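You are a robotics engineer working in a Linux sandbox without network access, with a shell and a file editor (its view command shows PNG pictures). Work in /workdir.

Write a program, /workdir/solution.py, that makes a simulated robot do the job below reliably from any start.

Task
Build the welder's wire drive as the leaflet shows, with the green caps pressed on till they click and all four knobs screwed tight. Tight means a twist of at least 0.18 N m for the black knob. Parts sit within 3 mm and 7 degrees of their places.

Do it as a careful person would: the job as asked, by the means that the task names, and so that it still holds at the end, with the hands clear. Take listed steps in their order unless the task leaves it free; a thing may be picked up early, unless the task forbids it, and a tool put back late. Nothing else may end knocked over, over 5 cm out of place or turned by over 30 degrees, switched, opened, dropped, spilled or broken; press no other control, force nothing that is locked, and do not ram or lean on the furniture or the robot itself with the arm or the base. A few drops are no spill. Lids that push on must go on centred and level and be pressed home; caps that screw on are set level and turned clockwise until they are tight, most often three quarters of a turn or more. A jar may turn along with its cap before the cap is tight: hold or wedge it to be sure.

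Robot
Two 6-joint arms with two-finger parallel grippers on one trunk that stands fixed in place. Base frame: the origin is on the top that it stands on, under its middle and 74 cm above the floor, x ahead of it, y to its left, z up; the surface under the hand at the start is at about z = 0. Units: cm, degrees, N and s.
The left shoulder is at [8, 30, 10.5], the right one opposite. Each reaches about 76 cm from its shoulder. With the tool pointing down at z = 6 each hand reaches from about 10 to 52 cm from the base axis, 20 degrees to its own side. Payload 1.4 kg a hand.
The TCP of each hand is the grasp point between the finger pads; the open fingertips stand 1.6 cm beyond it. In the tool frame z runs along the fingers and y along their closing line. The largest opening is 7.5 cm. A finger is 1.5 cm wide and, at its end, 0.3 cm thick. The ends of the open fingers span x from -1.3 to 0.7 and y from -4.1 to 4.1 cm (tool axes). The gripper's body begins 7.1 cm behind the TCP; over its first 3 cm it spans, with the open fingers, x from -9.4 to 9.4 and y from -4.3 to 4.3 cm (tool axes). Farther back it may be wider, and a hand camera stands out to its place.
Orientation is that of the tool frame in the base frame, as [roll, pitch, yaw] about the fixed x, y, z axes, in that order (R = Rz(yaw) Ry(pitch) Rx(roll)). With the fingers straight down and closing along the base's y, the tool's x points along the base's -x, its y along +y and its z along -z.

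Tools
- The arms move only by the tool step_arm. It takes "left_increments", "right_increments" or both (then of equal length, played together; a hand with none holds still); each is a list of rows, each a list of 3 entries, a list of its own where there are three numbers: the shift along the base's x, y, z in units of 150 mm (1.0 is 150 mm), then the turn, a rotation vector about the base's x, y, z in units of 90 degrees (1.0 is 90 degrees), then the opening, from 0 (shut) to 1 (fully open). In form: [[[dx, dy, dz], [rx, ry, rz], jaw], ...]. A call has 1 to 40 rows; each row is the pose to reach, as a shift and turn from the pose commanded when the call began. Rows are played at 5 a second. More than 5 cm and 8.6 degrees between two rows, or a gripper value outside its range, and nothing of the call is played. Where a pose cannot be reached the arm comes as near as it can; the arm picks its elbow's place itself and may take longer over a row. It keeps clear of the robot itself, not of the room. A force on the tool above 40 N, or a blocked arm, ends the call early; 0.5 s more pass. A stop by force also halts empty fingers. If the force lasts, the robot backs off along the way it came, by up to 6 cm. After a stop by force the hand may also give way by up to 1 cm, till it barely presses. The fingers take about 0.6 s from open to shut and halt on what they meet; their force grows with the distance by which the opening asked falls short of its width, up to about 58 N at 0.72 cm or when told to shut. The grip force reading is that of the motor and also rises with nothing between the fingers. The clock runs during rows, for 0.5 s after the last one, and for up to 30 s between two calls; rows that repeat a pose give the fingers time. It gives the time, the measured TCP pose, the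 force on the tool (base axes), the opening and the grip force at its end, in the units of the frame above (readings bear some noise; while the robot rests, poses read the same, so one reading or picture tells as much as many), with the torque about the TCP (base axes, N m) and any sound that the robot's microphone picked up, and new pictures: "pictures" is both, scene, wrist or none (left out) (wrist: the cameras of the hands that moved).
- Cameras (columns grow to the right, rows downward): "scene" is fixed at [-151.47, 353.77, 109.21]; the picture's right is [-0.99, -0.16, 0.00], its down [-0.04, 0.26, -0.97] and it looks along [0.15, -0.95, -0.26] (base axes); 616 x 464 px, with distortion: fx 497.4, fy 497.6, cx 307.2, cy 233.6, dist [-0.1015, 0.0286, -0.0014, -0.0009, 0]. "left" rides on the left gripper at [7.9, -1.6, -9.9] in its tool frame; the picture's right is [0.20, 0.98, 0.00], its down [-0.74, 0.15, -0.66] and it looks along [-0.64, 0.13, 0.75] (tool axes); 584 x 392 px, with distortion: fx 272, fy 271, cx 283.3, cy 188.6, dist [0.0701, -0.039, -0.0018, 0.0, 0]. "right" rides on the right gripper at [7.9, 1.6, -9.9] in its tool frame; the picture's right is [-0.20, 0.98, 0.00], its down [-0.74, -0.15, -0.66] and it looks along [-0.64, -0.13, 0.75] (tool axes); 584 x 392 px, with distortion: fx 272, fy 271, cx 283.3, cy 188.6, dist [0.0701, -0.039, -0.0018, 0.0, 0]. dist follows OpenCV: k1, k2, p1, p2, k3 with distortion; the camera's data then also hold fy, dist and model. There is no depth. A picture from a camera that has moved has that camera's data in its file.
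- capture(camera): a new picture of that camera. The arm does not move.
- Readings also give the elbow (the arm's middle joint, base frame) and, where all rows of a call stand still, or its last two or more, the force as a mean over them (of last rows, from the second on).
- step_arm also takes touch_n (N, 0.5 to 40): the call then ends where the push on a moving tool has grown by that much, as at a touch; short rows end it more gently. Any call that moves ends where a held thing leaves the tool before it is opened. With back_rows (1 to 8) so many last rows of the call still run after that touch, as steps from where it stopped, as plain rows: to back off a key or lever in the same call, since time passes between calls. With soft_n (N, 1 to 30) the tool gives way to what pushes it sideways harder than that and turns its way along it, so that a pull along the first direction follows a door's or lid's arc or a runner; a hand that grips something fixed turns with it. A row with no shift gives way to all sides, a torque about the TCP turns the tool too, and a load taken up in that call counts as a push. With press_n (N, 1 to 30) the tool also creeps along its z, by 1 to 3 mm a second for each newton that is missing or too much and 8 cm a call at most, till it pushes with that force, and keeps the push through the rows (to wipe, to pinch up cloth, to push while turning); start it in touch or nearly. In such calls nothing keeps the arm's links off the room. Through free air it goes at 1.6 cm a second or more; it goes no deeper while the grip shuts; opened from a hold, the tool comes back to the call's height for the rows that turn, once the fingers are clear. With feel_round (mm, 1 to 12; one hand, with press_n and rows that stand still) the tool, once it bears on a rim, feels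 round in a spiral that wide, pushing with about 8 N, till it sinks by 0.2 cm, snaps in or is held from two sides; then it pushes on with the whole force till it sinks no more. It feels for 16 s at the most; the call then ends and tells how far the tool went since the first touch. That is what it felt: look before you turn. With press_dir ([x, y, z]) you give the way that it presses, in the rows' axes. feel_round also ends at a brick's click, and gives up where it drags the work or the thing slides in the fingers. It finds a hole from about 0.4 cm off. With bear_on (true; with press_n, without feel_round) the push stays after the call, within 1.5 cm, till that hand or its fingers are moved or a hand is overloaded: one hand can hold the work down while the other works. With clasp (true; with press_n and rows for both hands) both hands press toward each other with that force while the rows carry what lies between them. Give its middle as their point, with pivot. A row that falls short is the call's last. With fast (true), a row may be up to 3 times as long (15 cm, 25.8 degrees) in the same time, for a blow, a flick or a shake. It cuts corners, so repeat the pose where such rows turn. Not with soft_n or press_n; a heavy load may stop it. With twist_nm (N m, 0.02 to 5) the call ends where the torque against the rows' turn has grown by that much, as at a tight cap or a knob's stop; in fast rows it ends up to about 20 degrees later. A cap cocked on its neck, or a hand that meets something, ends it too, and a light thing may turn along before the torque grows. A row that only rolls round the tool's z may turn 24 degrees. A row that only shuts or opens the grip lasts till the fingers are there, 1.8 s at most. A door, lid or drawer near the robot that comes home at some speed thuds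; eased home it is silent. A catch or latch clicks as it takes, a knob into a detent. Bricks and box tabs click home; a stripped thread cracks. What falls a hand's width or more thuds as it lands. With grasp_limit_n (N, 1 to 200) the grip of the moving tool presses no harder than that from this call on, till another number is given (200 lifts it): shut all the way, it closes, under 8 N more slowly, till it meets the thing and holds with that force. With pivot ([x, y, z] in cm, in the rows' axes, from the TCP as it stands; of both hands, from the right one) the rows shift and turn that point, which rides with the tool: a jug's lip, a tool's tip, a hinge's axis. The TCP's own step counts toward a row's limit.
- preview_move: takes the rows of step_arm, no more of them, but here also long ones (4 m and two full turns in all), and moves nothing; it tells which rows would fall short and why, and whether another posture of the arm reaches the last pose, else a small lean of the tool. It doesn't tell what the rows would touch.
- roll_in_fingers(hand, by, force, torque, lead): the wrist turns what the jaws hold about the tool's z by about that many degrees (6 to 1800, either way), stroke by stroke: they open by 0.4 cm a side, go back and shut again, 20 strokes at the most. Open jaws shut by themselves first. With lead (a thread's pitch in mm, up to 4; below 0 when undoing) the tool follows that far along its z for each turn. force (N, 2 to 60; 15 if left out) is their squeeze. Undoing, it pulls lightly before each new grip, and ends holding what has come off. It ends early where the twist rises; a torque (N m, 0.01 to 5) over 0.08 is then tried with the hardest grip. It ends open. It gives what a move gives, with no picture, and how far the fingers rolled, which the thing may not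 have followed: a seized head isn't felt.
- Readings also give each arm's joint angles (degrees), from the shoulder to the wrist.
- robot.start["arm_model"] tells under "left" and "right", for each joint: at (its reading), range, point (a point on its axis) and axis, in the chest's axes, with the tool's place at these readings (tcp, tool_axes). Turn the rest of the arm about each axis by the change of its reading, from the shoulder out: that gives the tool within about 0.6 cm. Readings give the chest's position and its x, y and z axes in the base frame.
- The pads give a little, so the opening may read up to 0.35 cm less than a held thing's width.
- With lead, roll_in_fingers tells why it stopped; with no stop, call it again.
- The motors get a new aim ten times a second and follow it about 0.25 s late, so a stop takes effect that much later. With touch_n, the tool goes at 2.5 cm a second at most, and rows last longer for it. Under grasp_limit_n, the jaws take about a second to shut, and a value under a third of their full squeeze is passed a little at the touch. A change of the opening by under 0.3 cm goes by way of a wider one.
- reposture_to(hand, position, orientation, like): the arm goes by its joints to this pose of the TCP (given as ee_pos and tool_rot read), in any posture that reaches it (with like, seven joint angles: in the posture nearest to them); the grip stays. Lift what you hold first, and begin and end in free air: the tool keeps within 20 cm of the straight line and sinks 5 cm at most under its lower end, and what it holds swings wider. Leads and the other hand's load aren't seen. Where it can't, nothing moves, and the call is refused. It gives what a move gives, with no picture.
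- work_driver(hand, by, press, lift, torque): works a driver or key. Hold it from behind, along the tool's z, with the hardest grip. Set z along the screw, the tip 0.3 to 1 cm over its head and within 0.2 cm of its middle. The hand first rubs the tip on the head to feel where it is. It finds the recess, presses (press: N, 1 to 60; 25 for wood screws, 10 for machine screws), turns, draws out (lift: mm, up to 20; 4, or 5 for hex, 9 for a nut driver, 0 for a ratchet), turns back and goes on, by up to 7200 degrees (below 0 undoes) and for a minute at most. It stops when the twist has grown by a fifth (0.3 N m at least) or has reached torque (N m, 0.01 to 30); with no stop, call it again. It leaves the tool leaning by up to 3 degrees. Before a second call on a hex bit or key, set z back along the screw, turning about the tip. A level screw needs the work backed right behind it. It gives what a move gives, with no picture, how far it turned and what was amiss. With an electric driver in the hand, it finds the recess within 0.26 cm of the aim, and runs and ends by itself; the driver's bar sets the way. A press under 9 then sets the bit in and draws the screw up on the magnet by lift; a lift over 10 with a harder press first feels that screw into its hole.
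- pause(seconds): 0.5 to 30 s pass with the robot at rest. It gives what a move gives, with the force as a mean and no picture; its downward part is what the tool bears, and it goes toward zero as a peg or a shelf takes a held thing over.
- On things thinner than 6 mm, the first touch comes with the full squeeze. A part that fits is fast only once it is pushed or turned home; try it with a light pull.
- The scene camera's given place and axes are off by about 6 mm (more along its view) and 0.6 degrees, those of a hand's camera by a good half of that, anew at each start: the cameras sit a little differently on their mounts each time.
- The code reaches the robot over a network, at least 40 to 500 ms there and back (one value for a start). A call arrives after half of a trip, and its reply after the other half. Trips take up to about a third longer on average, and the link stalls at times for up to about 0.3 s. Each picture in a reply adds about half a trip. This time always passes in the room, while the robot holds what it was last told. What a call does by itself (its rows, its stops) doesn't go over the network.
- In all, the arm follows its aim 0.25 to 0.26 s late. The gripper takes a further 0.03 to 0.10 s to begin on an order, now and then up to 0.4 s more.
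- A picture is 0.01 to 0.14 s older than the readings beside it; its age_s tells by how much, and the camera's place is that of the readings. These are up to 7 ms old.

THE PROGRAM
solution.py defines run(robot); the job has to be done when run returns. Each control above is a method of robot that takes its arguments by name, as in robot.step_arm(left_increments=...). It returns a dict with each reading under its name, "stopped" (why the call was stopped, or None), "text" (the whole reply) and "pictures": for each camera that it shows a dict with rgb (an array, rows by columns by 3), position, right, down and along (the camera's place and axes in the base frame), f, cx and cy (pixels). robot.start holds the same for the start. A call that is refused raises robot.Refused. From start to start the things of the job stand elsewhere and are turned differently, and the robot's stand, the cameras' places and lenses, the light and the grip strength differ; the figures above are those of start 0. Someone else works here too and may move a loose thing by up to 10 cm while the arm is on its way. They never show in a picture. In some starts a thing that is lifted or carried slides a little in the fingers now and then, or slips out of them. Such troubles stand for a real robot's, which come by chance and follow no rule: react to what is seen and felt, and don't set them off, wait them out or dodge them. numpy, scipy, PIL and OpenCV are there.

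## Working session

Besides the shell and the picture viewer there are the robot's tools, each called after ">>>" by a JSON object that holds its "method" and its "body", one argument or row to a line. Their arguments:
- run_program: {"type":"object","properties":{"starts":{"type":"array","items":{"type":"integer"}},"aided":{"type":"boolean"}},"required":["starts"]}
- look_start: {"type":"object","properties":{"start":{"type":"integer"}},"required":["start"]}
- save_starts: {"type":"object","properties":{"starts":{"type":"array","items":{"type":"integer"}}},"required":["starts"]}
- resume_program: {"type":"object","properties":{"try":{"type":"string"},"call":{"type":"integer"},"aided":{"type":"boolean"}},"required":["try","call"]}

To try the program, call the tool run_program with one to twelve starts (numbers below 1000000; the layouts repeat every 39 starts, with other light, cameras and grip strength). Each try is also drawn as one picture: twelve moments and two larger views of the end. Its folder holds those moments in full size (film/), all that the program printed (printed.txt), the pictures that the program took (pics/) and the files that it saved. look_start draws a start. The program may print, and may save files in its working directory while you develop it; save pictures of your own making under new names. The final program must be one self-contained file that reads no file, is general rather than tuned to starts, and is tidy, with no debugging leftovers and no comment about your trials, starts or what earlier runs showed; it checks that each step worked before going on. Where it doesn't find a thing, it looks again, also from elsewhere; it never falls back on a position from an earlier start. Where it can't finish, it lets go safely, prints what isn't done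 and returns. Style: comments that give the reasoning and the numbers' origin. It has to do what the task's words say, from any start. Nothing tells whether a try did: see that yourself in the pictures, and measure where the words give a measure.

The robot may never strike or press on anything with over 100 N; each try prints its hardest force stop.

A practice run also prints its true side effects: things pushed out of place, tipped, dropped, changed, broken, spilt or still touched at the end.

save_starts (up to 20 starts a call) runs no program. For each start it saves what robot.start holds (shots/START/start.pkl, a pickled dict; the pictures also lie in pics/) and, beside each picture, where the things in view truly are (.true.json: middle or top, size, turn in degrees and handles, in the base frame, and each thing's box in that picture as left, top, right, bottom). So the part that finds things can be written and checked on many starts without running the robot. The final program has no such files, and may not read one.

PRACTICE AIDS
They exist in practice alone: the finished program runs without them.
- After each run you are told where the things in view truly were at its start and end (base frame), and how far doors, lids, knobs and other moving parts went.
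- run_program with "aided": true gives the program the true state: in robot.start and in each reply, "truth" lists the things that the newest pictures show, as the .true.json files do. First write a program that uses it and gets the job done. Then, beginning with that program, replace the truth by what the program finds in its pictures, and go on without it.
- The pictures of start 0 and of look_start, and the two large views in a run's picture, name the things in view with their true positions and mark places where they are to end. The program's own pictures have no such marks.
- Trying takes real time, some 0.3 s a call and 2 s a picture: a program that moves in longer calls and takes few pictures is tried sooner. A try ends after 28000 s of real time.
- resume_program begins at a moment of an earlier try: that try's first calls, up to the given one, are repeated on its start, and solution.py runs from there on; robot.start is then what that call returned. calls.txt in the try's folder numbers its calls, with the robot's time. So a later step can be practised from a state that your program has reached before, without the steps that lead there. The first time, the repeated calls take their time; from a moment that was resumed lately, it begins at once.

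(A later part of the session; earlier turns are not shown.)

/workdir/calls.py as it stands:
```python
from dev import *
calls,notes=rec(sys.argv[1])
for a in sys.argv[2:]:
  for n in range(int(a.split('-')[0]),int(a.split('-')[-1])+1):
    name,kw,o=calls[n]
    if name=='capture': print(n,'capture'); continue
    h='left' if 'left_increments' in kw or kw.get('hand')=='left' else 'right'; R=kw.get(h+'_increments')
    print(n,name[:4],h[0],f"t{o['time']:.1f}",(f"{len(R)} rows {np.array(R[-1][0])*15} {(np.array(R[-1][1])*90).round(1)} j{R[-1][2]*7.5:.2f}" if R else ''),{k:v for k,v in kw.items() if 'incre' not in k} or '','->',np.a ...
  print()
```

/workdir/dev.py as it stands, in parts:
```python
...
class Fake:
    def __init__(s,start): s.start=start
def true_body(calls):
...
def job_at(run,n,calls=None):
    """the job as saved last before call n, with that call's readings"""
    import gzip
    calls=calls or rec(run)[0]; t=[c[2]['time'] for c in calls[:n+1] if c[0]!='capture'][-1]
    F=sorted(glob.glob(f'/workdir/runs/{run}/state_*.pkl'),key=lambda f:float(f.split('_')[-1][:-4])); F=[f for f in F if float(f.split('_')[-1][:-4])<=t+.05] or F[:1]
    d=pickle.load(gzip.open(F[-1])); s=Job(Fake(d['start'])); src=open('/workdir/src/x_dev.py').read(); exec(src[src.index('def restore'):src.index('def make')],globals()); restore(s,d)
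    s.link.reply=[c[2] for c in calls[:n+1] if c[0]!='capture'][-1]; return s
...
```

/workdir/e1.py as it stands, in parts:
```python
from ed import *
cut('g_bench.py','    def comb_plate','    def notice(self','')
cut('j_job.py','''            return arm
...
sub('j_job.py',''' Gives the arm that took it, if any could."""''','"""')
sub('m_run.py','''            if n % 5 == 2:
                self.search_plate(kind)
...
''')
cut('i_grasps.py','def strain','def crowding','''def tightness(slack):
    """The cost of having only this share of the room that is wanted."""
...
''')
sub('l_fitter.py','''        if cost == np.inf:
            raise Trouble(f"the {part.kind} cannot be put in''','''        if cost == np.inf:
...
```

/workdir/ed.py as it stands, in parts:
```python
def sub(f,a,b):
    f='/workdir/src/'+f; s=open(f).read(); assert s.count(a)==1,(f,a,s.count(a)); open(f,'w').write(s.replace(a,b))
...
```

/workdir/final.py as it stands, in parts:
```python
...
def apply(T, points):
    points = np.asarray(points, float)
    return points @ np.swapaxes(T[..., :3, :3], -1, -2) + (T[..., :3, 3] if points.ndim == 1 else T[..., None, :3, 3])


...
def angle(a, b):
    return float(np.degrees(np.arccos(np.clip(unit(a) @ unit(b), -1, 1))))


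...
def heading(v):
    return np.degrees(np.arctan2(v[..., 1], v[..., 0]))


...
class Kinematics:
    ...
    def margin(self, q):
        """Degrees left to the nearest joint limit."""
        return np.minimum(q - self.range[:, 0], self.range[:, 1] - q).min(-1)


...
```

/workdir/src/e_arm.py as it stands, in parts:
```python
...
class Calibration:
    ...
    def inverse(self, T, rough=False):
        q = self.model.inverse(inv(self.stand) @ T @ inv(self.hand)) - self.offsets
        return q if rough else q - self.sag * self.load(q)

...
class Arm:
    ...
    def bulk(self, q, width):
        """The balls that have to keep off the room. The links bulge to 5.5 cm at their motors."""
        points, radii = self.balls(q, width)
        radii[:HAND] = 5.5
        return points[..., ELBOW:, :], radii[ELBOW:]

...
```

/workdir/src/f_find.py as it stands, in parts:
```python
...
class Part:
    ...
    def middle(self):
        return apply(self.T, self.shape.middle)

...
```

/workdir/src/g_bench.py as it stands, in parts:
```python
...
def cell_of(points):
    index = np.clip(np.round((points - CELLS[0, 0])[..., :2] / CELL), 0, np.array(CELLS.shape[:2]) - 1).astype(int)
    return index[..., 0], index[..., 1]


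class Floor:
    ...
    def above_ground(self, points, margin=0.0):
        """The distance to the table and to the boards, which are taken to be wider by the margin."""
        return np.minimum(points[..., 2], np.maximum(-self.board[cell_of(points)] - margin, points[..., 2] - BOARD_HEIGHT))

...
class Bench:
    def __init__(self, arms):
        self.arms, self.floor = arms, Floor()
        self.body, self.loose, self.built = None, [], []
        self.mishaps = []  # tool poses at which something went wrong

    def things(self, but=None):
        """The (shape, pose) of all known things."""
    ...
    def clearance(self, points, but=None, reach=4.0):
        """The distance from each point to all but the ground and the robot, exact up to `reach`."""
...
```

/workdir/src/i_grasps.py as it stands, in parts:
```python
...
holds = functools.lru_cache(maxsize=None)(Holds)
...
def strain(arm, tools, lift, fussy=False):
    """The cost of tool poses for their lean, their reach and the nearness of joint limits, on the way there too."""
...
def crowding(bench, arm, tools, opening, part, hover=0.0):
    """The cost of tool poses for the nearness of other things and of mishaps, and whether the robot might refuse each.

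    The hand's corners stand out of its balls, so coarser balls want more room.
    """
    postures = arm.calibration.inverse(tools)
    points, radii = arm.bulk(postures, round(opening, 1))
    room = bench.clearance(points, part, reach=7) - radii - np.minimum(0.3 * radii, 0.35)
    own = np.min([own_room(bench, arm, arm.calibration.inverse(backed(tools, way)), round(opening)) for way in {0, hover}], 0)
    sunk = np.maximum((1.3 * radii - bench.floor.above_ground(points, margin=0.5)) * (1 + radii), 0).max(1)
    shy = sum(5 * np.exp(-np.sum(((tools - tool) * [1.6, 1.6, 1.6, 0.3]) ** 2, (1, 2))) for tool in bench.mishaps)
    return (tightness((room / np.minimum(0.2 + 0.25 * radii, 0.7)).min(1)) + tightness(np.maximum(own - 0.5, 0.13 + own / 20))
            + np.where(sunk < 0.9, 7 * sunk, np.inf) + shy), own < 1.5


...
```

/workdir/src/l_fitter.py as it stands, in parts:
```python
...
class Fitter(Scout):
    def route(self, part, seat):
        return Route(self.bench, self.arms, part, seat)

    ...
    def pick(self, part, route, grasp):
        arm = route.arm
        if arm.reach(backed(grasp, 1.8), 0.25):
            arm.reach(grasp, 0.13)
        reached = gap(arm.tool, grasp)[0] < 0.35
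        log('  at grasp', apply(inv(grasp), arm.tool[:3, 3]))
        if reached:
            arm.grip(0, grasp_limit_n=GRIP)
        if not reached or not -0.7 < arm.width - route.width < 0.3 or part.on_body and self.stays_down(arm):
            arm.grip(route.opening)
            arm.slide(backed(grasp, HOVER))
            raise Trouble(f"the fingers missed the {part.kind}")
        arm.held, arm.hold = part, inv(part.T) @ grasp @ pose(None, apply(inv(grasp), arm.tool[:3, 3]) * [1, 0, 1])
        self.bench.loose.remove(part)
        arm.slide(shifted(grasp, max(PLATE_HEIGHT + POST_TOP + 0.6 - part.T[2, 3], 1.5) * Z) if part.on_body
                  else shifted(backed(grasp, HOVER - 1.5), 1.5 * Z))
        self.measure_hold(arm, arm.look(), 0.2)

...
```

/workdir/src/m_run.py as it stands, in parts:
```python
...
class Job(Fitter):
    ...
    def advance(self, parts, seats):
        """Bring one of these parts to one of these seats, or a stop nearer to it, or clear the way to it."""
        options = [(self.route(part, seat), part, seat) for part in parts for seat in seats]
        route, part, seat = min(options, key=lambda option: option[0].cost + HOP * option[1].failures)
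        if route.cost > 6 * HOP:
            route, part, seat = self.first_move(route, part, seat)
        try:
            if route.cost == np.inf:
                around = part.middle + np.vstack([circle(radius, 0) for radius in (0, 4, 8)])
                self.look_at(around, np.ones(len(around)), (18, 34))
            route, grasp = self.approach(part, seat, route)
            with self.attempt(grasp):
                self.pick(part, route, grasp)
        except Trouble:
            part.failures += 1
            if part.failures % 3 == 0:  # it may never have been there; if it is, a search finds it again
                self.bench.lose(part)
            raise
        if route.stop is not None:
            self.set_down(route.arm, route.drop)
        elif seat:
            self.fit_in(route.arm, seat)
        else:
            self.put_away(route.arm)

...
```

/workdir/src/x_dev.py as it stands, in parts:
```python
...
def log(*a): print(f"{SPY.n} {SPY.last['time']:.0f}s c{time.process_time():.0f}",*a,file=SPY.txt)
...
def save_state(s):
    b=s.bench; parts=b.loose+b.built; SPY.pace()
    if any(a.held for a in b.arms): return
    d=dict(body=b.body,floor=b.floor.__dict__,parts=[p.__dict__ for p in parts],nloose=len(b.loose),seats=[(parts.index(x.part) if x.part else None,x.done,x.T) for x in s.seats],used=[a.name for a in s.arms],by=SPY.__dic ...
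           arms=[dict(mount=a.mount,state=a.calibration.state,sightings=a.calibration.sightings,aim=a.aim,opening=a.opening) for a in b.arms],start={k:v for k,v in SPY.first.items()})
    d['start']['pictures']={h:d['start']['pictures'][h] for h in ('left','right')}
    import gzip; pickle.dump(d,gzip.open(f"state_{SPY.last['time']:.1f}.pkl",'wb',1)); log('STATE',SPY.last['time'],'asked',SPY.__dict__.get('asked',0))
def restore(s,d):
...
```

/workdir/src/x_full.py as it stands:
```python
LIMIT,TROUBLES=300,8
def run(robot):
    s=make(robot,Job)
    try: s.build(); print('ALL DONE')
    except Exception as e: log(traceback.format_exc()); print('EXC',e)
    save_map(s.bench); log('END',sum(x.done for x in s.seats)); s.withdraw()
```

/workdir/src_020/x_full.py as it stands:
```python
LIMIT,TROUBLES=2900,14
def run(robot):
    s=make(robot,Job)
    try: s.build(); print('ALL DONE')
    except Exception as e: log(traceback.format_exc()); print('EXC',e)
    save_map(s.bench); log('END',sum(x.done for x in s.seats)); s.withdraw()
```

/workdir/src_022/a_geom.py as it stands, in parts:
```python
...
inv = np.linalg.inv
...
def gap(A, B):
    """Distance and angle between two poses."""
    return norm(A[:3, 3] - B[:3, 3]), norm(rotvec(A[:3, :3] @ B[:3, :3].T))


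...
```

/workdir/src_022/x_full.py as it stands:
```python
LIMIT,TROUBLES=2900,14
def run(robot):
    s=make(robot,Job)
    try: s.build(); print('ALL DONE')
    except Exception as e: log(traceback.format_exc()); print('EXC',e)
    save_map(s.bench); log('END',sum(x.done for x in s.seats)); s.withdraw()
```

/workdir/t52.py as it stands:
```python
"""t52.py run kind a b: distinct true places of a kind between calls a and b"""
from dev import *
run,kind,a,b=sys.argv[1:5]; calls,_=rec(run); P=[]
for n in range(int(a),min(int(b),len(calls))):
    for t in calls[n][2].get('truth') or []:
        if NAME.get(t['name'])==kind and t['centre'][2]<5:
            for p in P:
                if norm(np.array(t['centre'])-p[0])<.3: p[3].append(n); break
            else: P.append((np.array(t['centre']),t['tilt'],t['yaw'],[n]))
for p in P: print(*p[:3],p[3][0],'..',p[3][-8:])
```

>>> {"method": "resume_program", "body": {
  "try": "022_start50",
  "call": 427
}}

```text
start 50: the program ran to its end; ended at 718 s after 50 calls; force stops 0; side effects: none; picture: runs/029_start50/film.png
truly, at the start (base frame, cm): white drive gear middle [30.3, 7.0, 0.6], turned 93.0 degrees; grooved steel roller middle [38.4, -14.6, 1.5], turned 119.0 degrees; blue pressure arm middle [39.2, 3.8, 2.2], turned 79.0 degrees; white drive gear middle [9.6, -55.0, 0.6], turned 56.0 degrees; blue pressure arm middle [47.6, -51.2, 2.6], turned -173.0 degrees; brass pinion middle [24.1, -4.6, 2.1], turned 87.0 degrees; black knob middle [52.2, -2.1, 0.9], turned -42.0 degrees; black knob middle [41.9, -61.5, 1.8], turned -52.0 degrees; wire drive body middle [33.5, -35.0, 4.9], turned -90.0 degrees; contact tip box middle [53.5, 20.0, 1.4], turned -90.0 degrees; orange spatter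 blanket middle [24.5, 38.9, 2.3], its own corners [[22.6, 40.0, 0.1], [19.7, 25.6, 2.7], [24.0, 37.9, 6.7], [31.9, 54.5, 0.6]], 24% lying open; leaflet middle [62.5, -35.0, 13.3], turned -90.0 degrees; drive parts board middle [34.5, -10.0, 0.5], turned -90.0 degrees; gas nozzle box middle [61.5, 20.0, 1.8], turned -90.0 degrees; blanket weight middle [32.4, 58.5, 2.3], turned -90.0 degrees; drive roller box middle [69.5, 20.0, 1.6], turned -90.0 degrees
truly, at the end (base frame, cm): white drive gear middle [29.3, -31.4, 6.8], turned -148.0 degrees; grooved steel roller middle [29.2, -38.6, 8.0], turned -75.0 degrees; blue pressure arm middle [34.4, -29.0, 7.9], turned -120.0 degrees; red tensioner middle [36.8, -31.4, 7.2], turned -90.0 degrees; black pressure roller middle [33.0, -38.6, 8.0], turned 2.0 degrees; yellow wire guide middle [31.2, -42.6, 7.6], turned 90.0 degrees; white drive gear middle [29.2, -38.6, 6.8], turned 2.0 degrees; grooved steel roller middle [29.3, -31.4, 8.0], turned 77.0 degrees; blue pressure arm middle [34.4, -41.0, 7.9], turned 121.0 degrees; red tensioner middle [36.9, -38.6, 7.2], turned -91.0 degrees; black pressure roller middle [33.0, -31.4, 8.0], turned -45.0 degrees; brass pinion middle [26.8, -34.9, 7.4], turned 62.0 degrees; orange middle guide middle [31.2, -35.0, 7.6], turned -90.0 degrees; black knob middle [12.5, -45.0, 0.9], turned -48.0 degrees; black knob middle [41.9, -61.5, 1.8], turned -52.0 degrees; wire drive body middle [33.5, -35.0, 4.9], turned -90.0 degrees
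```

```bash
cd /workdir && L=runs/$(ls runs | tail -1)/log.txt; wc -l $L; grep True $L | cut -d' ' -f4- | head -40
```

```text
49 runs/029_start50/log.txt
True [-34.  -9. 147.  61.  94. -37.] lean 25 own 0.8 room -1.2@7 risk 3.0 []
True [-45.  -7. 145.  61.  92. -33.] lean 25 own 0.7 room -0.0@84 risk 3.0 []
True [-48.   7. 140.  64.  89. -41.] lean 38 own 0.5 room -1.4@7 risk 3.0 []
```

```bash
cd /workdir && python - <<'E'
from ed import *
sub('g_bench.py',"""        self.mishaps = []  # tool poses at which something went wrong
""","""        self.mishaps = []  # tool poses at which something went wrong
        self.caution = 1.0  # the arm's balls are ample, so where no plan is found they count only to this share
""")
sub('i_grasps.py',"part, reach=7) - radii - np.minimum(0.3 * radii, 0.35)","part, reach=7) - bench.caution * (radii + np.minimum(0.3 * radii, 0.35))")
sub('m_run.py',"""            if route.cost == np.inf:
""","""            if route.cost == np.inf:
                self.bench.caution = max(self.bench.caution - 0.1, 0.7)
""")
sub('m_run.py',"""        if route.stop is not None:
""","""        self.bench.caution = 1.0
        if route.stop is not None:
""")
sub('x_dev.py',"log('STATE',SPY.last['time'],'asked',SPY.__dict__.get('asked',0))","log('STATE',SPY.last['time'],'call',SPY.n+SPY.__dict__.get('asked',0))")
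E
sed -i 's/^    def __init__(s,start): s.start=start/    def __init__(s,start): s.start=start; s.Refused=KeyError; s.asked=0\n    def preview_move(s,**k): s.asked+=1; return dict(text="every row")/' dev.py; ./mk.sh src/x_full.py
```

```text
(no output)
```

>>> {"method": "resume_program", "body": {
  "try": "022_start50",
  "call": 427,
  "aided": true
}}

```text
start 50: the program ran to its end; ended at 1049 s after 850 calls; force stops 0; side effects: none; picture: runs/030_start50/film.png
truly, at the start (base frame, cm): white drive gear middle [30.3, 7.0, 0.6], turned 93.0 degrees; grooved steel roller middle [38.4, -14.6, 1.5], turned 119.0 degrees; blue pressure arm middle [39.2, 3.8, 2.2], turned 79.0 degrees; white drive gear middle [9.6, -55.0, 0.6], turned 56.0 degrees; blue pressure arm middle [47.6, -51.2, 2.6], turned -173.0 degrees; brass pinion middle [24.1, -4.6, 2.1], turned 87.0 degrees; black knob middle [52.2, -2.1, 0.9], turned -42.0 degrees; black knob middle [41.9, -61.5, 1.8], turned -52.0 degrees; wire drive body middle [33.5, -35.0, 4.9], turned -90.0 degrees; contact tip box middle [53.5, 20.0, 1.4], turned -90.0 degrees; orange spatter blanket middle [24.5, 38.9, 2.3], its own corners [[22.6, 40.0, 0.1], [19.7, 25.6, 2.7], [24.0, 37.9, 6.7], [31.9, 54.5, 0.6]], 24% lying open; leaflet middle [62.5, -35.0, 13.3], turned -90.0 degrees; drive parts board middle [34.5, -10.0, 0.5], turned -90.0 degrees; gas nozzle box middle [61.5, 20.0, 1.8], turned -90.0 degrees; blanket weight middle [32.4, 58.5, 2.3], turned -90.0 degrees; drive roller box middle [69.5, 20.0, 1.6], turned -90.0 degrees
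truly, at the end (base frame, cm): wire drive body middle [33.5, -35.0, 4.9], turned -90.0 degrees; leaflet middle [62.5, -35.0, 13.3], turned -90.0 degrees; orange spatter blanket middle [24.5, 38.9, 2.3], its own corners [[22.6, 40.0, 0.1], [19.7, 25.6, 2.7], [24.0, 37.9, 6.7], [31.9, 54.5, 0.6]], 24% lying open; drive parts board middle [34.5, -10.0, 0.5], turned -90.0 degrees
EXC dev limit
```

```bash
cd /workdir && grep -E "approach|TROUBLE|RESULT|>>|pull|LOST|search|STATE|set down|at grasp|Error" runs/$(ls runs | tail -1)/log.txt | cut -c1-170 | head -50
```

```text
0 702s c1 STATE 701.9 call 0
2 732s c10 TROUBLE there is no way to take the cap
2 732s c10 STATE 731.8 call 71
4 763s c19 TROUBLE there is no way to take the cap
4 763s c19 STATE 763.0 call 157
6 795s c27 TROUBLE there is no way to take the cap
6 795s c28 STATE 794.7 call 243
6 795s c28 search cap
10 839s c37 approach cap [ 13.89 -37.08   0.67] 0 right cost 20.4 lean 19 score 8.5 [0.19 0.21] True TRUE [ 0.01 -0.01  0.03] tilt 0 yaw 16.0
11 841s c37    >> None | right hand out of reach, approached as far as the arm can: row 2 (row 2: the arm would meet the robot's body; short by 0.7 cm and 0.0 degrees)
11 841s c37   at grasp [-0.14 -0.02 -3.59]
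13 843s c37 TROUBLE the fingers missed the cap
13 843s c37 STATE 842.7 call 352
15 878s c46 TROUBLE there is no way to take the cap
15 878s c46 STATE 878.3 call 441
17 910s c55 TROUBLE there is no way to take the cap
17 910s c56 STATE 910.0 call 530
17 910s c56 search cap
21 949s c64 approach cap [ 13.94 -37.07   0.69] 0 right cost 18.4 lean 19 score 7.7 [0.76 0.07] True TRUE [-0.04 -0.01  0.01] tilt 0 yaw 16.0
22 951s c64    >> None | right hand out of reach, approached as far as the arm can: row 2 (row 2: the arm would meet the robot's body; short by 0.5 cm and 0.0 degrees)
22 951s c64   at grasp [-0.09 -0.44 -3.25]
24 953s c64 TROUBLE the fingers missed the cap
24 953s c64 STATE 952.6 call 627
26 986s c75 approach cap [ 14.01 -37.23   0.64] 0 right cost 38.6 lean 38 score 9.8 [0.18 0.02] True TRUE [-0.11  0.15  0.06] tilt 0 yaw 16.0
31 993s c75   at grasp [ 0.32  0.19 -0.4 ]
33 996s c75 TROUBLE the fingers missed the cap
33 996s c75 STATE 995.8 call 726
35 1034s c84 approach cap [ 14.06 -37.23   0.72] 0 right cost 45.1 lean 38 score 9.2 [0.09 0.04] True TRUE [-0.15  0.14 -0.02] tilt 0 yaw 16.0
40 1041s c84   at grasp [ 0.32  0.26 -0.33]
42 1044s c84 TROUBLE the fingers missed the cap
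    if s.last['time']-s.r.start['time']>LIMIT or open('log.txt').read().count('TROUBLE')>TROUBLES: raise RuntimeError('dev limit')
RuntimeError: dev limit
```

```bash
cd /workdir && python see.py 030_start50 10 26 35; python calls.py 030_start50 26-33 | cut -c1-230
```

```text
26 capture
27 step r t988.1 4 rows [-0.95  1.15 -2.2 ] [0. 0. 0.] j3.30  -> [ 10.03 -38.51   2.16] [156.3 -22.7 177.2] w 3.32 0.0 F [-2.4, -1.0, 2.3] [0.08, -0.16, -0.07] 
28 step r t989.2 2 rows [ 0.41 -0.5  -0.45] [-1.3 -0.8 -0.4] j3.30  -> [ 10.07 -38.51   2.12] [156.2 -22.6 177.3] w 3.32 0.1 F [-2.5, 0.7, 4.6] [-0.12, -0.6, -0.06] 
29 step r t990.6 3 rows [-1.08  1.39 -0.98] [1.4 0.8 0.4] j3.30  -> [  9.72 -38.1    0.94] [157.5 -22.4 176.8] w 3.32 0.2 F [1.6, -4.7, 7.1] [0.04, -0.19, -0.15] 
30 step r t991.7 2 rows [ 0.03 -0.01 -0.67] [-0.2 -0.5 -0.5] j3.30  -> [  9.68 -38.12   0.86] [157.4 -22.4 176.6] w 3.32 0.1 F [2.5, -3.1, 14.4] [-0.35, -0.52, 0.07] 
31 step r t992.9 2 rows [ 0.06  0.01 -0.58] [-0.3 -0.5 -0.3] j3.30  -> [  9.66 -38.11   0.79] [157.3 -22.4 176.7] w 3.29 0.1 F [1.0, -4.3, 18.3] [-0.41, -1.03, -0.06] 
32 step r t993.9 1 rows [0. 0. 0.] [0. 0. 0.] j3.30  -> [  9.66 -38.11   0.79] [157.3 -22.4 176.7] w 3.32 0.1 F [3.5, -3.7, 17.8] [-0.43, -0.92, -0.01] 
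33 step r t995.8 6 rows [ 1.6  -2.2   4.83] [0.3 1.  0.7] j3.30  -> [ 10.79 -39.87   3.96] [157.1 -23.3 177.2] w 3.32 0.1 F [-0.2, 0.0, -1.2] [-0.09, 0.0, 0.02] 
```

View /workdir/pics/m.png

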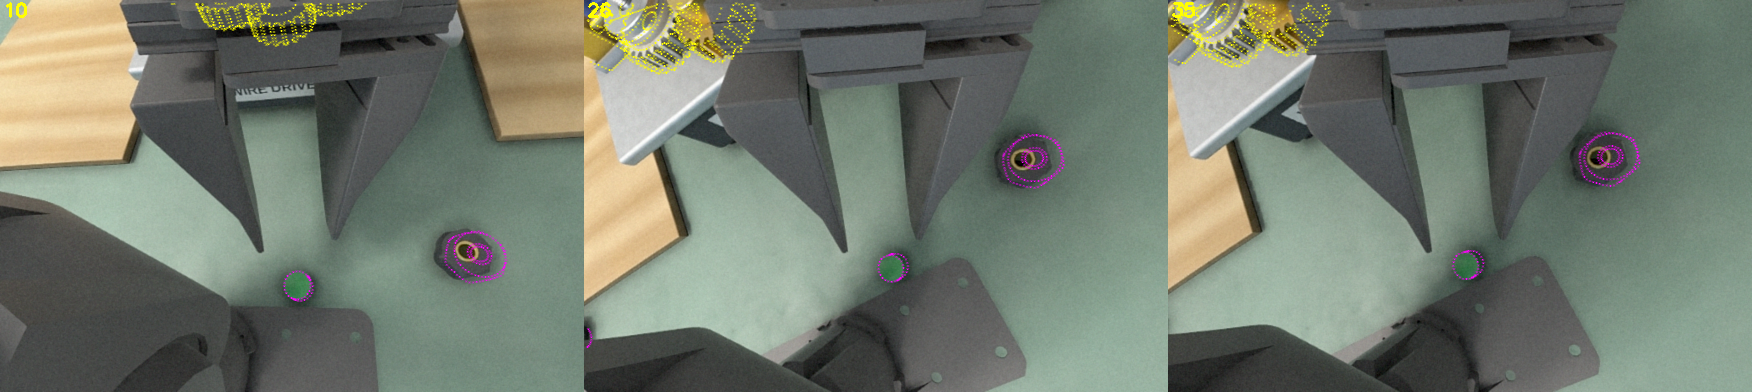

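```bash
cd /workdir && python - <<'E'
from ed import *
sub('l_fitter.py',"reached = gap(arm.tool, grasp)[0] < 0.35","reached = gap(arm.tool, grasp)[0] < 1.35 - self.bench.caution")
sub('g_bench.py',"# the arm's balls are ample, so where no plan is found they count only to this share","# the share of the usual margins that is kept; it sinks while no plan is found")
sub('m_run.py',"self.bench.caution - 0.1, 0.7","self.bench.caution - 0.15, 0.7")
E
sed -i 's/^LIMIT,TROUBLES=.*/LIMIT,TROUBLES=420,12/' src/x_full.py; ./mk.sh src/x_full.py
```

```text
(no output)
```

>>> {"method": "resume_program", "body": {
  "try": "022_start50",
  "call": 427,
  "aided": true
}}

```text
start 50: the program ran to its end; ended at 1126 s after 651 calls; force stops 0; side effects: none; picture: runs/031_start50/film.png
truly, at the start (base frame, cm): white drive gear middle [30.3, 7.0, 0.6], turned 93.0 degrees; grooved steel roller middle [38.4, -14.6, 1.5], turned 119.0 degrees; blue pressure arm middle [39.2, 3.8, 2.2], turned 79.0 degrees; white drive gear middle [9.6, -55.0, 0.6], turned 56.0 degrees; blue pressure arm middle [47.6, -51.2, 2.6], turned -173.0 degrees; brass pinion middle [24.1, -4.6, 2.1], turned 87.0 degrees; black knob middle [52.2, -2.1, 0.9], turned -42.0 degrees; black knob middle [41.9, -61.5, 1.8], turned -52.0 degrees; wire drive body middle [33.5, -35.0, 4.9], turned -90.0 degrees; contact tip box middle [53.5, 20.0, 1.4], turned -90.0 degrees; orange spatter blanket middle [24.5, 38.9, 2.3], its own corners [[22.6, 40.0, 0.1], [19.7, 25.6, 2.7], [24.0, 37.9, 6.7], [31.9, 54.5, 0.6]], 24% lying open; leaflet middle [62.5, -35.0, 13.3], turned -90.0 degrees; drive parts board middle [34.5, -10.0, 0.5], turned -90.0 degrees; gas nozzle box middle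 [61.5, 20.0, 1.8], turned -90.0 degrees; blanket weight middle [32.4, 58.5, 2.3], turned -90.0 degrees; drive roller box middle [69.5, 20.0, 1.6], turned -90.0 degrees
truly, at the end (base frame, cm): wire drive body middle [33.5, -35.0, 4.9], turned -90.0 degrees; leaflet middle [62.5, -35.0, 13.3], turned -90.0 degrees; orange spatter blanket middle [24.5, 38.9, 2.3], its own corners [[22.6, 40.0, 0.1], [19.7, 25.6, 2.7], [24.0, 37.9, 6.7], [31.9, 54.5, 0.6]], 24% lying open; drive parts board middle [34.5, -10.0, 0.5], turned -90.0 degrees
truly, parts that move: brown carton left bottom flap turns from 90 (shut) to 0 (open) degrees: 0 at the start, 0 to 0 on the way, 0 at the end; brown carton back bottom flap turns from 90 (shut) to 0 (open) degrees: 0 at the start, 0 to 0 on the way, 0 at the end
EXC dev limit
```

```bash
cd /workdir; grep -E "approach|TROUBLE|RESULT|>>|pull|LOST|search|set down|at grasp|Error" runs/$(ls runs | tail -1)/log.txt | cut -c1-170 | head -50
```

```text
2 731s c10 TROUBLE there is no way to take the cap
4 763s c18 TROUBLE there is no way to take the cap
6 805s c26 approach cap [ 13.88 -37.11   0.69] 0 right cost 20.4 lean 19 score 6.5 [0.19 0.89] True TRUE [0.02 0.02 0.01] tilt 0 yaw 16.0
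7 807s c26    >> None | right hand out of reach, approached as far as the arm can: row 2 (row 2: the arm would meet the robot's body; short by 0.5 cm and 0.0 degrees)
7 807s c26   at grasp [-0.11 -0.12 -3.41]
9 809s c26 TROUBLE the fingers missed the cap
9 809s c26 search cap
13 836s c35 TROUBLE there is no way to take the cap
15 861s c43 approach cap [ 14.01 -37.13   0.67] 0 right cost 18.7 lean 19 score 8.2 [0.36 0.01] True TRUE [-0.11  0.04  0.03] tilt 0 yaw 16.0
16 863s c43    >> None | right hand out of reach, approached as far as the arm can: row 3 (row 3: the arm would meet the robot's body; short by 1.1 cm and 0.0 degrees)
16 863s c43   at grasp [-0.09 -0.17 -2.82]
18 865s c43 TROUBLE the fingers missed the cap
20 902s c52 approach cap [ 14.01 -37.29   0.68] 0 right cost 39.5 lean 38 score 9.8 [0.16 0.41] True TRUE [-0.1   0.21  0.02] tilt 0 yaw 16.0
26 911s c52   at grasp [ 0.38  0.12 -0.35]
28 914s c52    >> None | right hand out of reach, approached as far as the arm can: row 6 (row 6: the arm would meet the robot's body; short by 1.2 cm and 0.0 degrees)
34 928s c52   set down [ 27.79 -62.69   1.72] [ 0.39 -0.07  0.03] [-1.4, 0.5, 0.8]
40 941s c54 approach cap [ 28.33 -62.29   1.76] 1 right cost 6.9 lean 45 score 8.4 [ 0.5  30.68] True TRUE [-0.07 -0.03 -0.06] tilt 90 yaw -20.0
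42 948s c55 approach cap [ 28.62 -62.33   1.61] 1 right cost 11.6 lean 45 score 8.4 [0.34 0.98] True TRUE [-0.36  0.02  0.09] tilt 90 yaw -20.0
44 952s c55   at grasp [ 2.29 -2.25 -3.3 ]
46 955s c55 TROUBLE the fingers missed the cap
48 958s c55 approach cap [ 45.91 -71.77   1.54] 0 right cost 4.9 lean 23 score 9.2 [0.56 0.53] False TRUE [-0.12  0.54  0.06] tilt 0 yaw 157.0
53 966s c55   at grasp [-0.69 -0.06  0.22]
55 969s c55 TROUBLE the fingers missed the cap
57 974s c56 approach cap [ 45.82 -71.83   1.63] 0 right cost 5.0 lean 15 score 12.5 [0.14 0.99] False TRUE [-0.03  0.59 -0.03] tilt 0 yaw 158.0
61 980s c57   at grasp [0.05 0.08 0.08]
75 998s c57    >> None | heard: snap
78 1002s c57 search cap
82 1012s c59 approach cap [ 28.36 -62.46   1.72] 1 right cost 12.2 lean 0 score 3.0 [0.27 0.21] True TRUE [ 0.01  0.14 -0.02] tilt 90 yaw -20.0
87 1019s c59   at grasp [0.07 0.08 0.01]
94 1031s c60   set down [ 18.86 -57.86   0.8 ] [ 0.09  0.15 -0.  ] [0.2, -0.2, 6.0]
100 1043s c61 approach cap [ 18.08 -58.04   0.94] 1 right cost 9.7 lean 30 score 5.1 [0.24 2.02] True TRUE [ 0.03  0.48 -0.14] tilt 90 yaw 86.0
110 1056s c61   at grasp [ 0.14 -0.14 -0.1 ]
117 1069s c61   set down [ 11.81 -65.59   0.49] [0.09 0.11 0.3 ] [-0.8, 2.1, 5.9]
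123 1078s c62 approach cap [ 11.98 -65.49   0.69] 0 right cost 3.2 lean 8 score 8.9 [ 0.64 14.7 ] False TRUE [-0.02  0.22  0.01] tilt 0 yaw 152.0
125 1082s c62 approach cap [ 12.1  -65.61   0.7 ] 0 right cost 2.8 lean 0 score 13.7 [0.17 0.78] False TRUE [-0.14  0.34 -0.  ] tilt 0 yaw 152.0
129 1088s c62   at grasp [-0.02  0.06  0.04]
145 1109s c63   RESULT cap sup 0.68 off 0.02 turn 0.5 TRUE [ 0.02 -0.01  0.13] tilt 0 yaw -146.0
150 1118s c64    >> None | heard: snap
154 1122s c64   RESULT cap sup 0.77 off 0.08 turn 0.9 TRUE [-0.09 -0.12  0.03] tilt 0 yaw -146.0
    if s.last['time']-s.r.start['time']>LIMIT or open('log.txt').read().count('TROUBLE')>TROUBLES: raise RuntimeError('dev limit')
RuntimeError: dev limit
```

```bash
cd /workdir && python calls.py 031_start50 39-54 | cut -c1-200; python see.py 031_start50 40 42 48
```

```text
39 step r t941.4 34 rows [ 1.41 -0.54 -1.59] [ 51.4  99.4 124.9] j3.10  -> [ 25.8  -60.9    7.18] [-179.   -31.1 -134.7] w 3.08 0.1 F [-4.2, 1.5, -1.1] [-0.01, -0.04, -0.02] 
40 capture
41 step r t948.3 25 rows [-1.4   1.86  0.48] [ -49.2  -94.5 -122.4] j3.10  -> [ 22.26 -57.61   7.25] [-172.2   47.2   82.5] w 3.08 0.2 F [-4.9, 2.4, 5.6] [0.59, -0.1, 0.97] 
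42 capture
43 step r t950.7 5 rows [ 0.96 -2.96 -1.52] [-3.8 -6.3 -4.4] j3.10  -> [ 22.26 -57.77   5.82] [-175.2   43.    79.9] w 3.08 0.2 F [-10.3, 7.0, 23.0] [3.0, -0.88, 1.57] 
44 step r t952.0 3 rows [-0.53 -1.26 -1.22] [-0.2  0.2 -0. ] j3.10  -> [ 22.61 -58.02   4.77] [-176.7   39.8   80.8] w 3.08 0.0 F [-10.2, 8.6, 30.0] [3.99, -1.01, 1.62] 
45 step r t953.0 1 rows [0. 0. 0.] [-0. -0.  0.] j3.10  -> [ 22.61 -58.01   4.77] [-176.7   39.8   80.8] w 3.08 0.1 F [-10.1, 7.1, 30.8] [3.92, -1.02, 1.58] 
46 step r t954.7 5 rows [1.33 3.17 3.03] [ 0.4 -0.5  0.1] j3.10  -> [ 22.05 -57.28   7.05] [-173.9   46.2   78. ] w 3.08 0.1 F [-12.5, 2.8, 10.8] [1.54, -0.7, 1.59] 
47 step r t958.2 12 rows [ 13.98 -12.55   1.17] [17.8 11.  61.4] j3.10  -> [ 40.2  -72.64   9.26] [175.3  32.7 125.1] w 3.08 0.1 F [-1.4, 3.0, -2.0] [-0.02, 0.0, -0.03] 
48 capture
49 step r t960.7 5 rows [-0.54 -1.29 -3.23] [-1.6  4.4  4.9] j3.10  -> [ 39.93 -73.96   6.14] [-179.9   31.1  132.9] w 3.08 0.1 F [-4.4, 6.2, -2.1] [-0.01, -0.06, 0.01] 
50 step r t961.9 2 rows [-0.84  0.86  0.07] [-0.5  2.5  0.6] j3.10  -> [ 38.81 -73.1    5.41] [-177.4   28.6  134.5] w 3.08 0.1 F [-1.0, 3.1, -1.9] [0.0, -0.07, 0.01] 
51 step r t963.0 2 rows [ 0.32 -0.01  0.79] [-0.8 -0.9  0.2] j3.10  -> [ 39.08 -73.13   6.47] [-177.3   30.1  134.9] w 3.08 0.0 F [4.5, -7.3, 1.4] [0.01, 0.03, 0.01] 
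52 step r t964.7 5 rows [ 0.98 -1.37 -2.52] [ 1.3 -1.6 -0.8] j3.10  -> [ 40.15 -74.47   4.77] [-179.1   31.1  133.4] w 3.08 0.1 F [-1.1, 1.9, -0.8] [-0.03, 0.02, -0.03] 
53 step r t965.9 2 rows [-0.58  0.84 -0.21] [-0.1  1.9  0.5] j3.10  -> [ 40.02 -74.22   4.68] [-178.1   31.   133.8] w 3.08 0.0 F [1.7, -3.6, 1.7] [0.12, 0.01, -0.01] 
54 step r t966.9 1 rows [0. 0. 0.] [-0. -0. -0.] j3.10  -> [ 40.02 -74.22   4.68] [-178.1   31.   133.8] w 3.08 0.2 F [2.4, -2.7, 1.9] [0.09, 0.01, -0.01] 
```

View /workdir/pics/m.png

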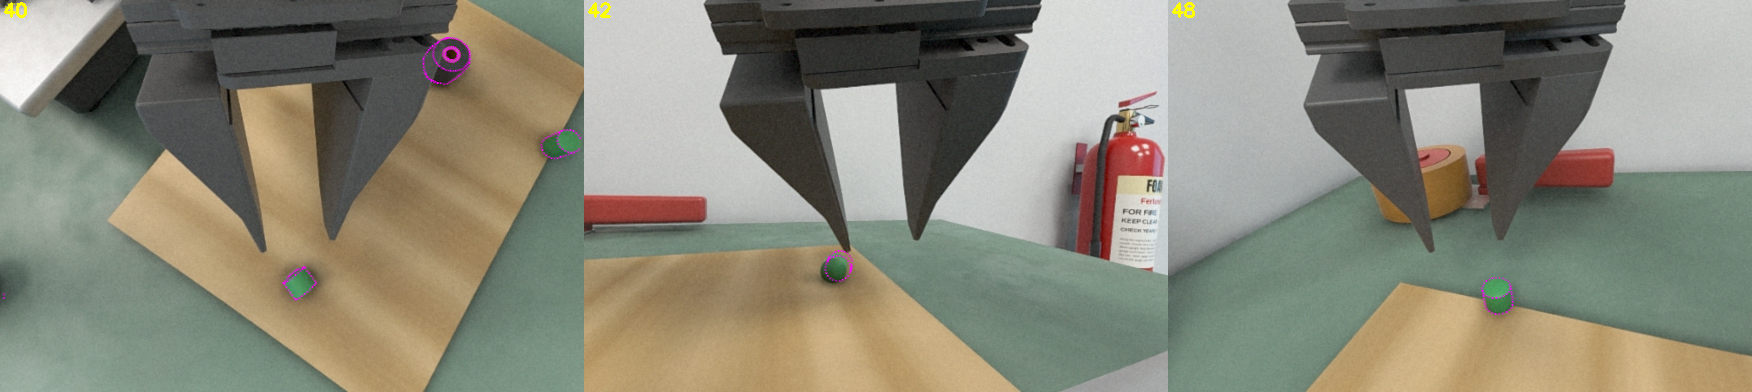

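```bash
cd /workdir && python - <<'E'
from ed import *
sub('i_grasps.py',"""    postures = arm.calibration.inverse(tools)
    points, radii = arm.bulk(postures, round(opening, 1))
""","""    points, radii = arm.bulk(arm.calibration.inverse(tools), round(opening, 1))
    if hover:  # on the way down the blades stay in their own track, but the rest of the hand does not
        points = np.hstack([points] + [points[:, radii > 1.3] - way * tools[:, None, :3, 2] for way in (hover / 2, hover)])
        radii = np.r_[radii, np.tile(radii[radii > 1.3], 2)]
""")
E
cat t49.py; time python t49.py '020*' '022*' 2>&1 | cut -c1-200 | tail -40
```

```text
"""offline routes for all parts from the first saved state"""
from dev import *
from multiprocessing import Pool
cv2.setNumThreads(1)
def one(run):
    calls,notes=rec(run)
    try: s=job_at(run,0,calls)
    except Exception as e: return run+' no state'
    b=s.bench; out=[run+str(s.missing())+f' {len(b.loose)}']; arms=s.arms
    for a in b.arms: a.aim=PARK
    for seat in leaflet():
        G=seat.pose(b.body); t0=time.process_time()
        P=[p for p in b.loose if p.kind==seat.kind]
        if P:
            p=min(P,key=lambda p:norm(p.middle-G[:3,3])); line=f'  {seat.kind:9s} {p.middle.round(1)} b{apply(inv(b.body),p.middle)[:2].round()} r{p.rest}'; worst=0
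            for hop in range(4):
                r=Route(b,arms,p,seat); worst=max(worst,r.cost)
                if r.cost==np.inf: line+=f' NONE {r.costs[0].min():.1f} {r.costs[1].min():.1f}'; break
                line+=f' | {r.arm.name[0]} c{r.cost:.1f} l{angle((p.T@r.hold)[:3,2],-Z):.0f} p{angle(r.hold[:3,2],-Z):.0f} w{r.width}'
                if r.stop is None: break
                p.T=r.stop; line+=f' ->{p.middle.round()[:2]}r{p.rest}'
            b.loose.remove(p)
            if worst>float(os.environ.get('TH',14)): out.append(line+f' {time.process_time()-t0:.0f}s')
        seat.part=Part(seat.kind,G); b.built.append(seat.part)
        if seat.kind=='knob':
            try: a,T=stroke(b,arms,seat.part,KNOB_OPENING); out[0]+=f' {a.name[0]}{len(T)*8}/{angle(T[0][:3,2],-Z):.0f}'
            except Trouble: out[0]+=' NOSTROKE'
    return '\n'.join(out)
if __name__=='__main__': print('\n'.join(Pool(2).map(one,runs(*sys.argv[1:]),1)))
  yellow    [50.2 31.2  0.7] b[19. 25.] r1 | l c16.5 l8 p98 w4.0 ->[22. 50.]r1 | l c12.1 l30 p60 w4.0 ->[22. 50.]r0 | l c3.3 l8 p8 w1.2 1s
020_start2[] 20 r248/0 r256/0 r248/0 r248/0
  yellow    [ 50.2 -46.8   0.6] b[ 17. -12.] r2 | r c15.8 l8 p82 w4.0 ->[ 12. -62.]r2 | r c11.1 l45 p45 w4.0 ->[ 34. -16.]r0 | r c3.2 l8 p8 w1.2 1s
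020_start3[] 20 r248/0 r248/0 r240/0 r240/0
020_start5 no state
020_start6[] 20 l248/0 l240/0 l240/0 r72/4
020_start7[] 20 r240/0 r248/0 l240/6 r240/0
  orange    [ 48.4 -25.6   1. ] b[ 18. -19.] r1 | r c19.9 l25 p135 w3.0 ->[16. -6.]r1 | l c13.3 l45 p45 w3.0 ->[30. 12.]r0 | l c5.3 l15 p15 w1.2 2s
020_start8[] 20 l248/0 r248/0 l240/0 r240/0
  yellow    [ 27.1 -14.1   0.6] b[ -4. -12.] r1 | r c26.5 l38 p128 w2.0 ->[ 12. -10.]r1 | l c10.8 l45 p45 w4.0 ->[22. 50.]r0 | l c3.2 l8 p8 w1.2 3s
  orange    [ 40.  -40.3   0.6] b[ 10. -38.] r1 | r c15.2 l8 p98 w3.0 ->[ 12. -10.]r1 | l c11.3 l45 p45 w3.0 ->[22. 50.]r0 | l c3.6 l8 p8 w1.2 1s
020_start9[] 20 r248/0 r248/0 r240/0 r248/0
020_start18 no state
020_start19[] 20 r240/0 r248/0 l240/2 r240/0
  yellow    [ 19.4 -17.5   0.6] b[-13. -14.] r2 | r c14.4 l37 p52 w4.0 ->[ 40. -36.]r0 | r c3.3 l8 p8 w1.2 1s
  knob      [32.8  7.3  1.2] b[-1. 11.] r1 | r c16.4 l17 p98 w2.8 ->[ 12. -52.]r1 | r c9.8 l37 p52 w2.8 ->[16.  2.]r0 | r c3.0 l15 p15 w2.8 5s
020_start23 no state
020_start24[] 20 r248/0 r248/0 r248/0 r248/0
022_start41['knob'] 19 r248/0 r256/0 r248/0 r248/0
  yellow    [ 49.9 -46.2   0.5] b[ 17. -11.] r2 | r c15.8 l8 p82 w4.0 ->[ 26. -60.]r2 | r c10.3 l37 p52 w4.0 ->[ 26. -60.]r0 | r c3.2 l0 p0 w1.2 1s
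022_start44[] 20 r256/0 r248/0 r248/0 r248/0
  tensioner [ 49.5 -68.5   1.7] b[ 19. -33.] r0 | r c14.2 l37 p45 w5.7 ->[26. -4.]r0 | r c3.7 l8 p8 w1.6 0s
  cap       [ 30.9 -46.9   0.6] b[ -1. -12.] r2 | r c21.7 l30 p150 w1.6 ->[16.  2.]r1 | r c12.5 l0 p90 w1.6 ->[ 12. -64.]r1 | r c10.1 l30 p60 w1.6 ->[ 14. -54.]r0 | r c3.0 l8 p8 w1.6 4s
022_start47[] 20 l248/0 r248/0 l240/0 r240/0
  yellow    [ 27.2 -14.2   0.6] b[ -4. -12.] r1 | r c25.9 l38 p128 w2.0 ->[ 14. -10.]r1 | l c10.8 l45 p45 w4.0 ->[22. 50.]r0 | l c3.2 l8 p8 w1.2 2s
  orange    [ 40.3 -40.6   0.6] b[ 10. -38.] r1 | r c16.0 l0 p90 w3.0 ->[ 28. -24.]r1 | l c11.9 l45 p45 w3.0 ->[22. 50.]r0 | l c3.6 l8 p8 w1.2 1s
022_start48['knob'] 19 r248/0 r248/0 r240/0 r248/0
022_start49[] 20 r248/0 r248/0 r240/0 r240/0
  arm       [ 52.4 -34.8   0.9] b[ 19. -21.] r2 | r c19.3 l15 p105 w0.85 ->[12. 14.]r2 | l c12.6 l30 p60 w2.2 ->[14. -6.]r0 | r c3.6 l8 p8 w2.2 5s
  tensioner [ 43.6 -50.9   1.2] b[ 10. -37.] r1 | r c19.6 l14 p60 w5.7 ->[14. -6.]r0 | r c4.1 l8 p8 w1.6 1s
022_start50[] 20 r256/0 r248/0 r248/0 r248/0
022_start51[] 20 r256/0 r256/0 r248/0 r248/0
022_start52[] 20 l248/0 l248/0 l248/0 r240/2
  tensioner [ 38.9 -30.7   1.9] b[  8. -36.] r3 | r c23.4 l45 p135 w5.7 ->[ 26. -14.]r1 | l c14.3 l45 p45 w5.7 ->[22. 56.]r0 | l c4.5 l8 p8 w1.6 1s
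022_start53[] 20 r248/0 r248/0 r240/0 r240/0
022_start54[] 20 r248/0 r248/0 r248/0 r248/0
022_start57[] 20 r256/0 r248/0 r248/0 r248/0
022_start62[] 20 r256/0 r248/0 r248/0 r248/0
  arm       [ 58.5 -72.3   1.6] b[ 26. -27.] r0 | r c15.6 l52 p52 w0.85 ->[28. -2.]r0 | r c3.1 l8 p8 w2.2 1s
  steel     [ 50.8 -81.4   0.6] b[ 19. -36.] r0 NONE 0.5 6.6 0s
real	1m35.910s
user	3m3.321s
sys	0m3.012s
```

```bash
cd /workdir; MAP=1 python t53.py 022_start62 0 steel 2>&1 | cut -c1-200
```

```text
[ 26.07 -29.72   1.4 ] 0 [('right', array([  8.65, -29.34,  -0.12]))]
   r w3.7 lean 8 q [ 21. -18. 144.  52.  96. -85.] margin 31 strain 0.2 room 1.61@69 own 4.9 6.4 sunk 0.0@0 673
   r w3.7 lean 8 q [ 21. -18. 143.  52.  96. -85.] margin 32 strain 0.2 room 1.65@56 own 5.0 6.5 sunk 0.0@0 721
   r w3.7 lean 8 q [ 20. -14. 140.  53.  96. -71.] margin 35 strain 0.2 room 1.40@64 own 5.6 7.1 sunk 0.0@0 625
   r w3.7 lean 8 q [ 20. -13. 140.  52.  96. -71.] margin 35 strain 0.2 room 1.23@68 own 5.5 7.0 sunk 0.0@0 577
   r w3.7 lean 8 q [ 18.  -9. 137.  53.  95. -58.] margin 35 strain 0.2 room 1.50@68 own 6.2 7.6 sunk 0.0@0 529
[ 50.83 -81.41   0.56] 0 [('right', array([  8.65, -29.34,  -0.12]))]
   r w3.7 lean 48 q [-53.  69.  29.  31.  75. -20.] margin 27 strain 6.8 room 1.53@96 own 18.5 17.5 sunk 1.5@96 2200
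   r w3.7 lean 48 q [-53.  69.  30.  30.  75. -20.] margin 28 strain 6.1 room 1.48@96 own 18.4 17.4 sunk 2.2@96 2152
   r w3.7 lean 50 q [-49.  63.  44.  20.  90.  -9.] margin 42 strain 4.3 room 3.52@96 own 17.9 16.6 sunk 3.0@96 2104
   r w3.7 lean 50 q [-49.  63.  44.  19.  90.  -9.] margin 42 strain 4.3 room 3.47@96 own 17.8 16.6 sunk 3.6@96 2056
   r w3.7 lean 52 q [-46.  63.  44.  18. 105.   0.] margin 42 strain 5.2 room 2.52@38 own 17.9 16.6 sunk 4.9@96 2008
[[-148.0, 173.0], [-88.0, 118.0], [2.0, 175.0], [-88.0, 88.0], [2.0, 178.0], [-118.0, 118.0]]
```

```bash
cd /workdir && python t52.py 022_start62 steel 0 300 | head; python - <<'E'
from dev import *
s=job_at('022_start62',0); b=s.bench; a=s.arms[0]; H=holds('steel'); p=max([p for p in b.loose if p.kind=='steel'],key=lambda p:p.middle[0]); print(p.distance,b.body[:3,3],heading(b.body[:3,0]),apply(inv(b.body),p.middle)+[31.75,-45,6.2],b.floor.board[cell_of(p.middle)],a.calibration.offsets)
T=(p.T@H.grasps).reshape(-1,4,4); q=a.calibration.inverse(T); m=a.model.margin(q); st=strain(a,T,1)
ok=np.flatnonzero((m>0)&(T[:,2,2]<-.4)); pts,r=a.bulk(q[ok],4.5); room=(b.clearance(pts,p,7)-r-np.minimum(.3*r,.35)); sunk=np.maximum((1.3*r-b.floor.above_ground(pts,.5))*(1+r),0)
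for i in np.argsort(sunk.max(1))[:16]: k=ok[i]; print(q[k].round(),f'lean {angle(T[k,:3,2],-Z):.0f} strain {st[k]:.1f} room {room[i].min():.1f}@{room[i].argmin()} sunk {sunk[i].max():.1f}@{sunk[i].argmax()} cam z {pts[i,96,2]:.1f}')
E
```

```text
[ 24.9 -29.8   1.5] 0 -88.0 6 .. [145, 146, 147, 148, 159, 160, 163, 164]
[ 50.3 -80.9   1. ] 15 66.0 6 .. [185, 186, 189, 190, 197, 198, 205, 206]
37.54681839407981 [ 32.62 -44.9    6.2 ] -0.7342994885208991 [ 50.43 -81.27   0.56] -2.3587599 [-0.21 -0.63  1.08  2.75  1.02 -1.05]
[-53.  69.  29.  31.  75. -20.] lean 48 strain 6.8 room 1.5@96 sunk 1.5@96 cam z 2.7
[-53.  69.  30.  30.  75. -20.] lean 48 strain 6.1 room 1.5@96 sunk 2.2@96 cam z 2.5
[-49.  63.  44.  20.  90.  -9.] lean 50 strain 4.3 room 3.5@96 sunk 3.0@96 cam z 2.2
[-49.  63.  44.  19.  90.  -9.] lean 50 strain 4.3 room 3.5@96 sunk 3.6@96 cam z 1.9
[-46.  63.  44.  18. 105.   0.] lean 52 strain 5.2 room 2.5@38 sunk 4.9@96 cam z 1.5
[-46.  63.  45.  17. 105.   0.] lean 52 strain 5.2 room 2.6@38 sunk 5.6@96 cam z 1.2
[-57.  73.  25.  32.  56. -29.] lean 54 strain inf room 3.0@96 sunk 6.7@96 cam z 0.9
[-54.  60.  53.  10.  71. -18.] lean 55 strain 6.6 room 1.4@96 sunk 6.8@96 cam z 0.8
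[-43.  71.  30.  26. 121.  11.] lean 56 strain 9.0 room 1.5@43 sunk 7.2@96 cam z 0.7
[-54.  60.  53.   9.  71. -18.] lean 55 strain 6.6 room 1.4@96 sunk 7.5@96 cam z 0.6
[-43.  70.  31.  25. 120.  11.] lean 56 strain 8.5 room 1.4@43 sunk 7.8@96 cam z 0.4
[-50.  56.  62.   1.  88. -10.] lean 57 strain 7.8 room 3.3@96 sunk 8.3@96 cam z 0.3
[-50.  56.  62.   0.  88. -10.] lean 57 strain 7.8 room 3.2@96 sunk 9.0@96 cam z 0.0
[-46.  57.  62.  -2. 105.  -2.] lean 60 strain 10.0 room 2.6@42 sunk 10.2@96 cam z -0.4
[-42.  62.  54.   3. 122.   6.] lean 63 strain 13.7 room 1.2@43 sunk 10.8@96 cam z -1.2
[-42.  62.  54.   2. 122.   6.] lean 63 strain 13.7 room 1.2@43 sunk 10.8@96 cam z -1.4
```

View /workdir/runs/022_start62/map.png

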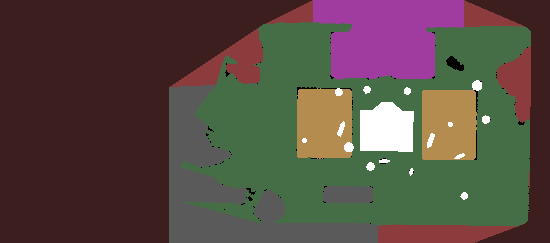

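```bash
cd /workdir && python - <<'E'
from ed import *
sub('i_grasps.py',"np.where(sunk < 0.9, 7 * sunk, np.inf)","np.where(sunk < 0.9 / bench.caution ** 2, 7 * sunk, np.inf)")
E
sed -i 's/^LIMIT,TROUBLES=.*/LIMIT,TROUBLES=3000,16/' src/x_full.py; ./mk.sh src/x_full.py; cp -r src src_032; df -h /workdir | tail -1
```

```text
/dev/vda        252G  9.3G   72G  12% /
```

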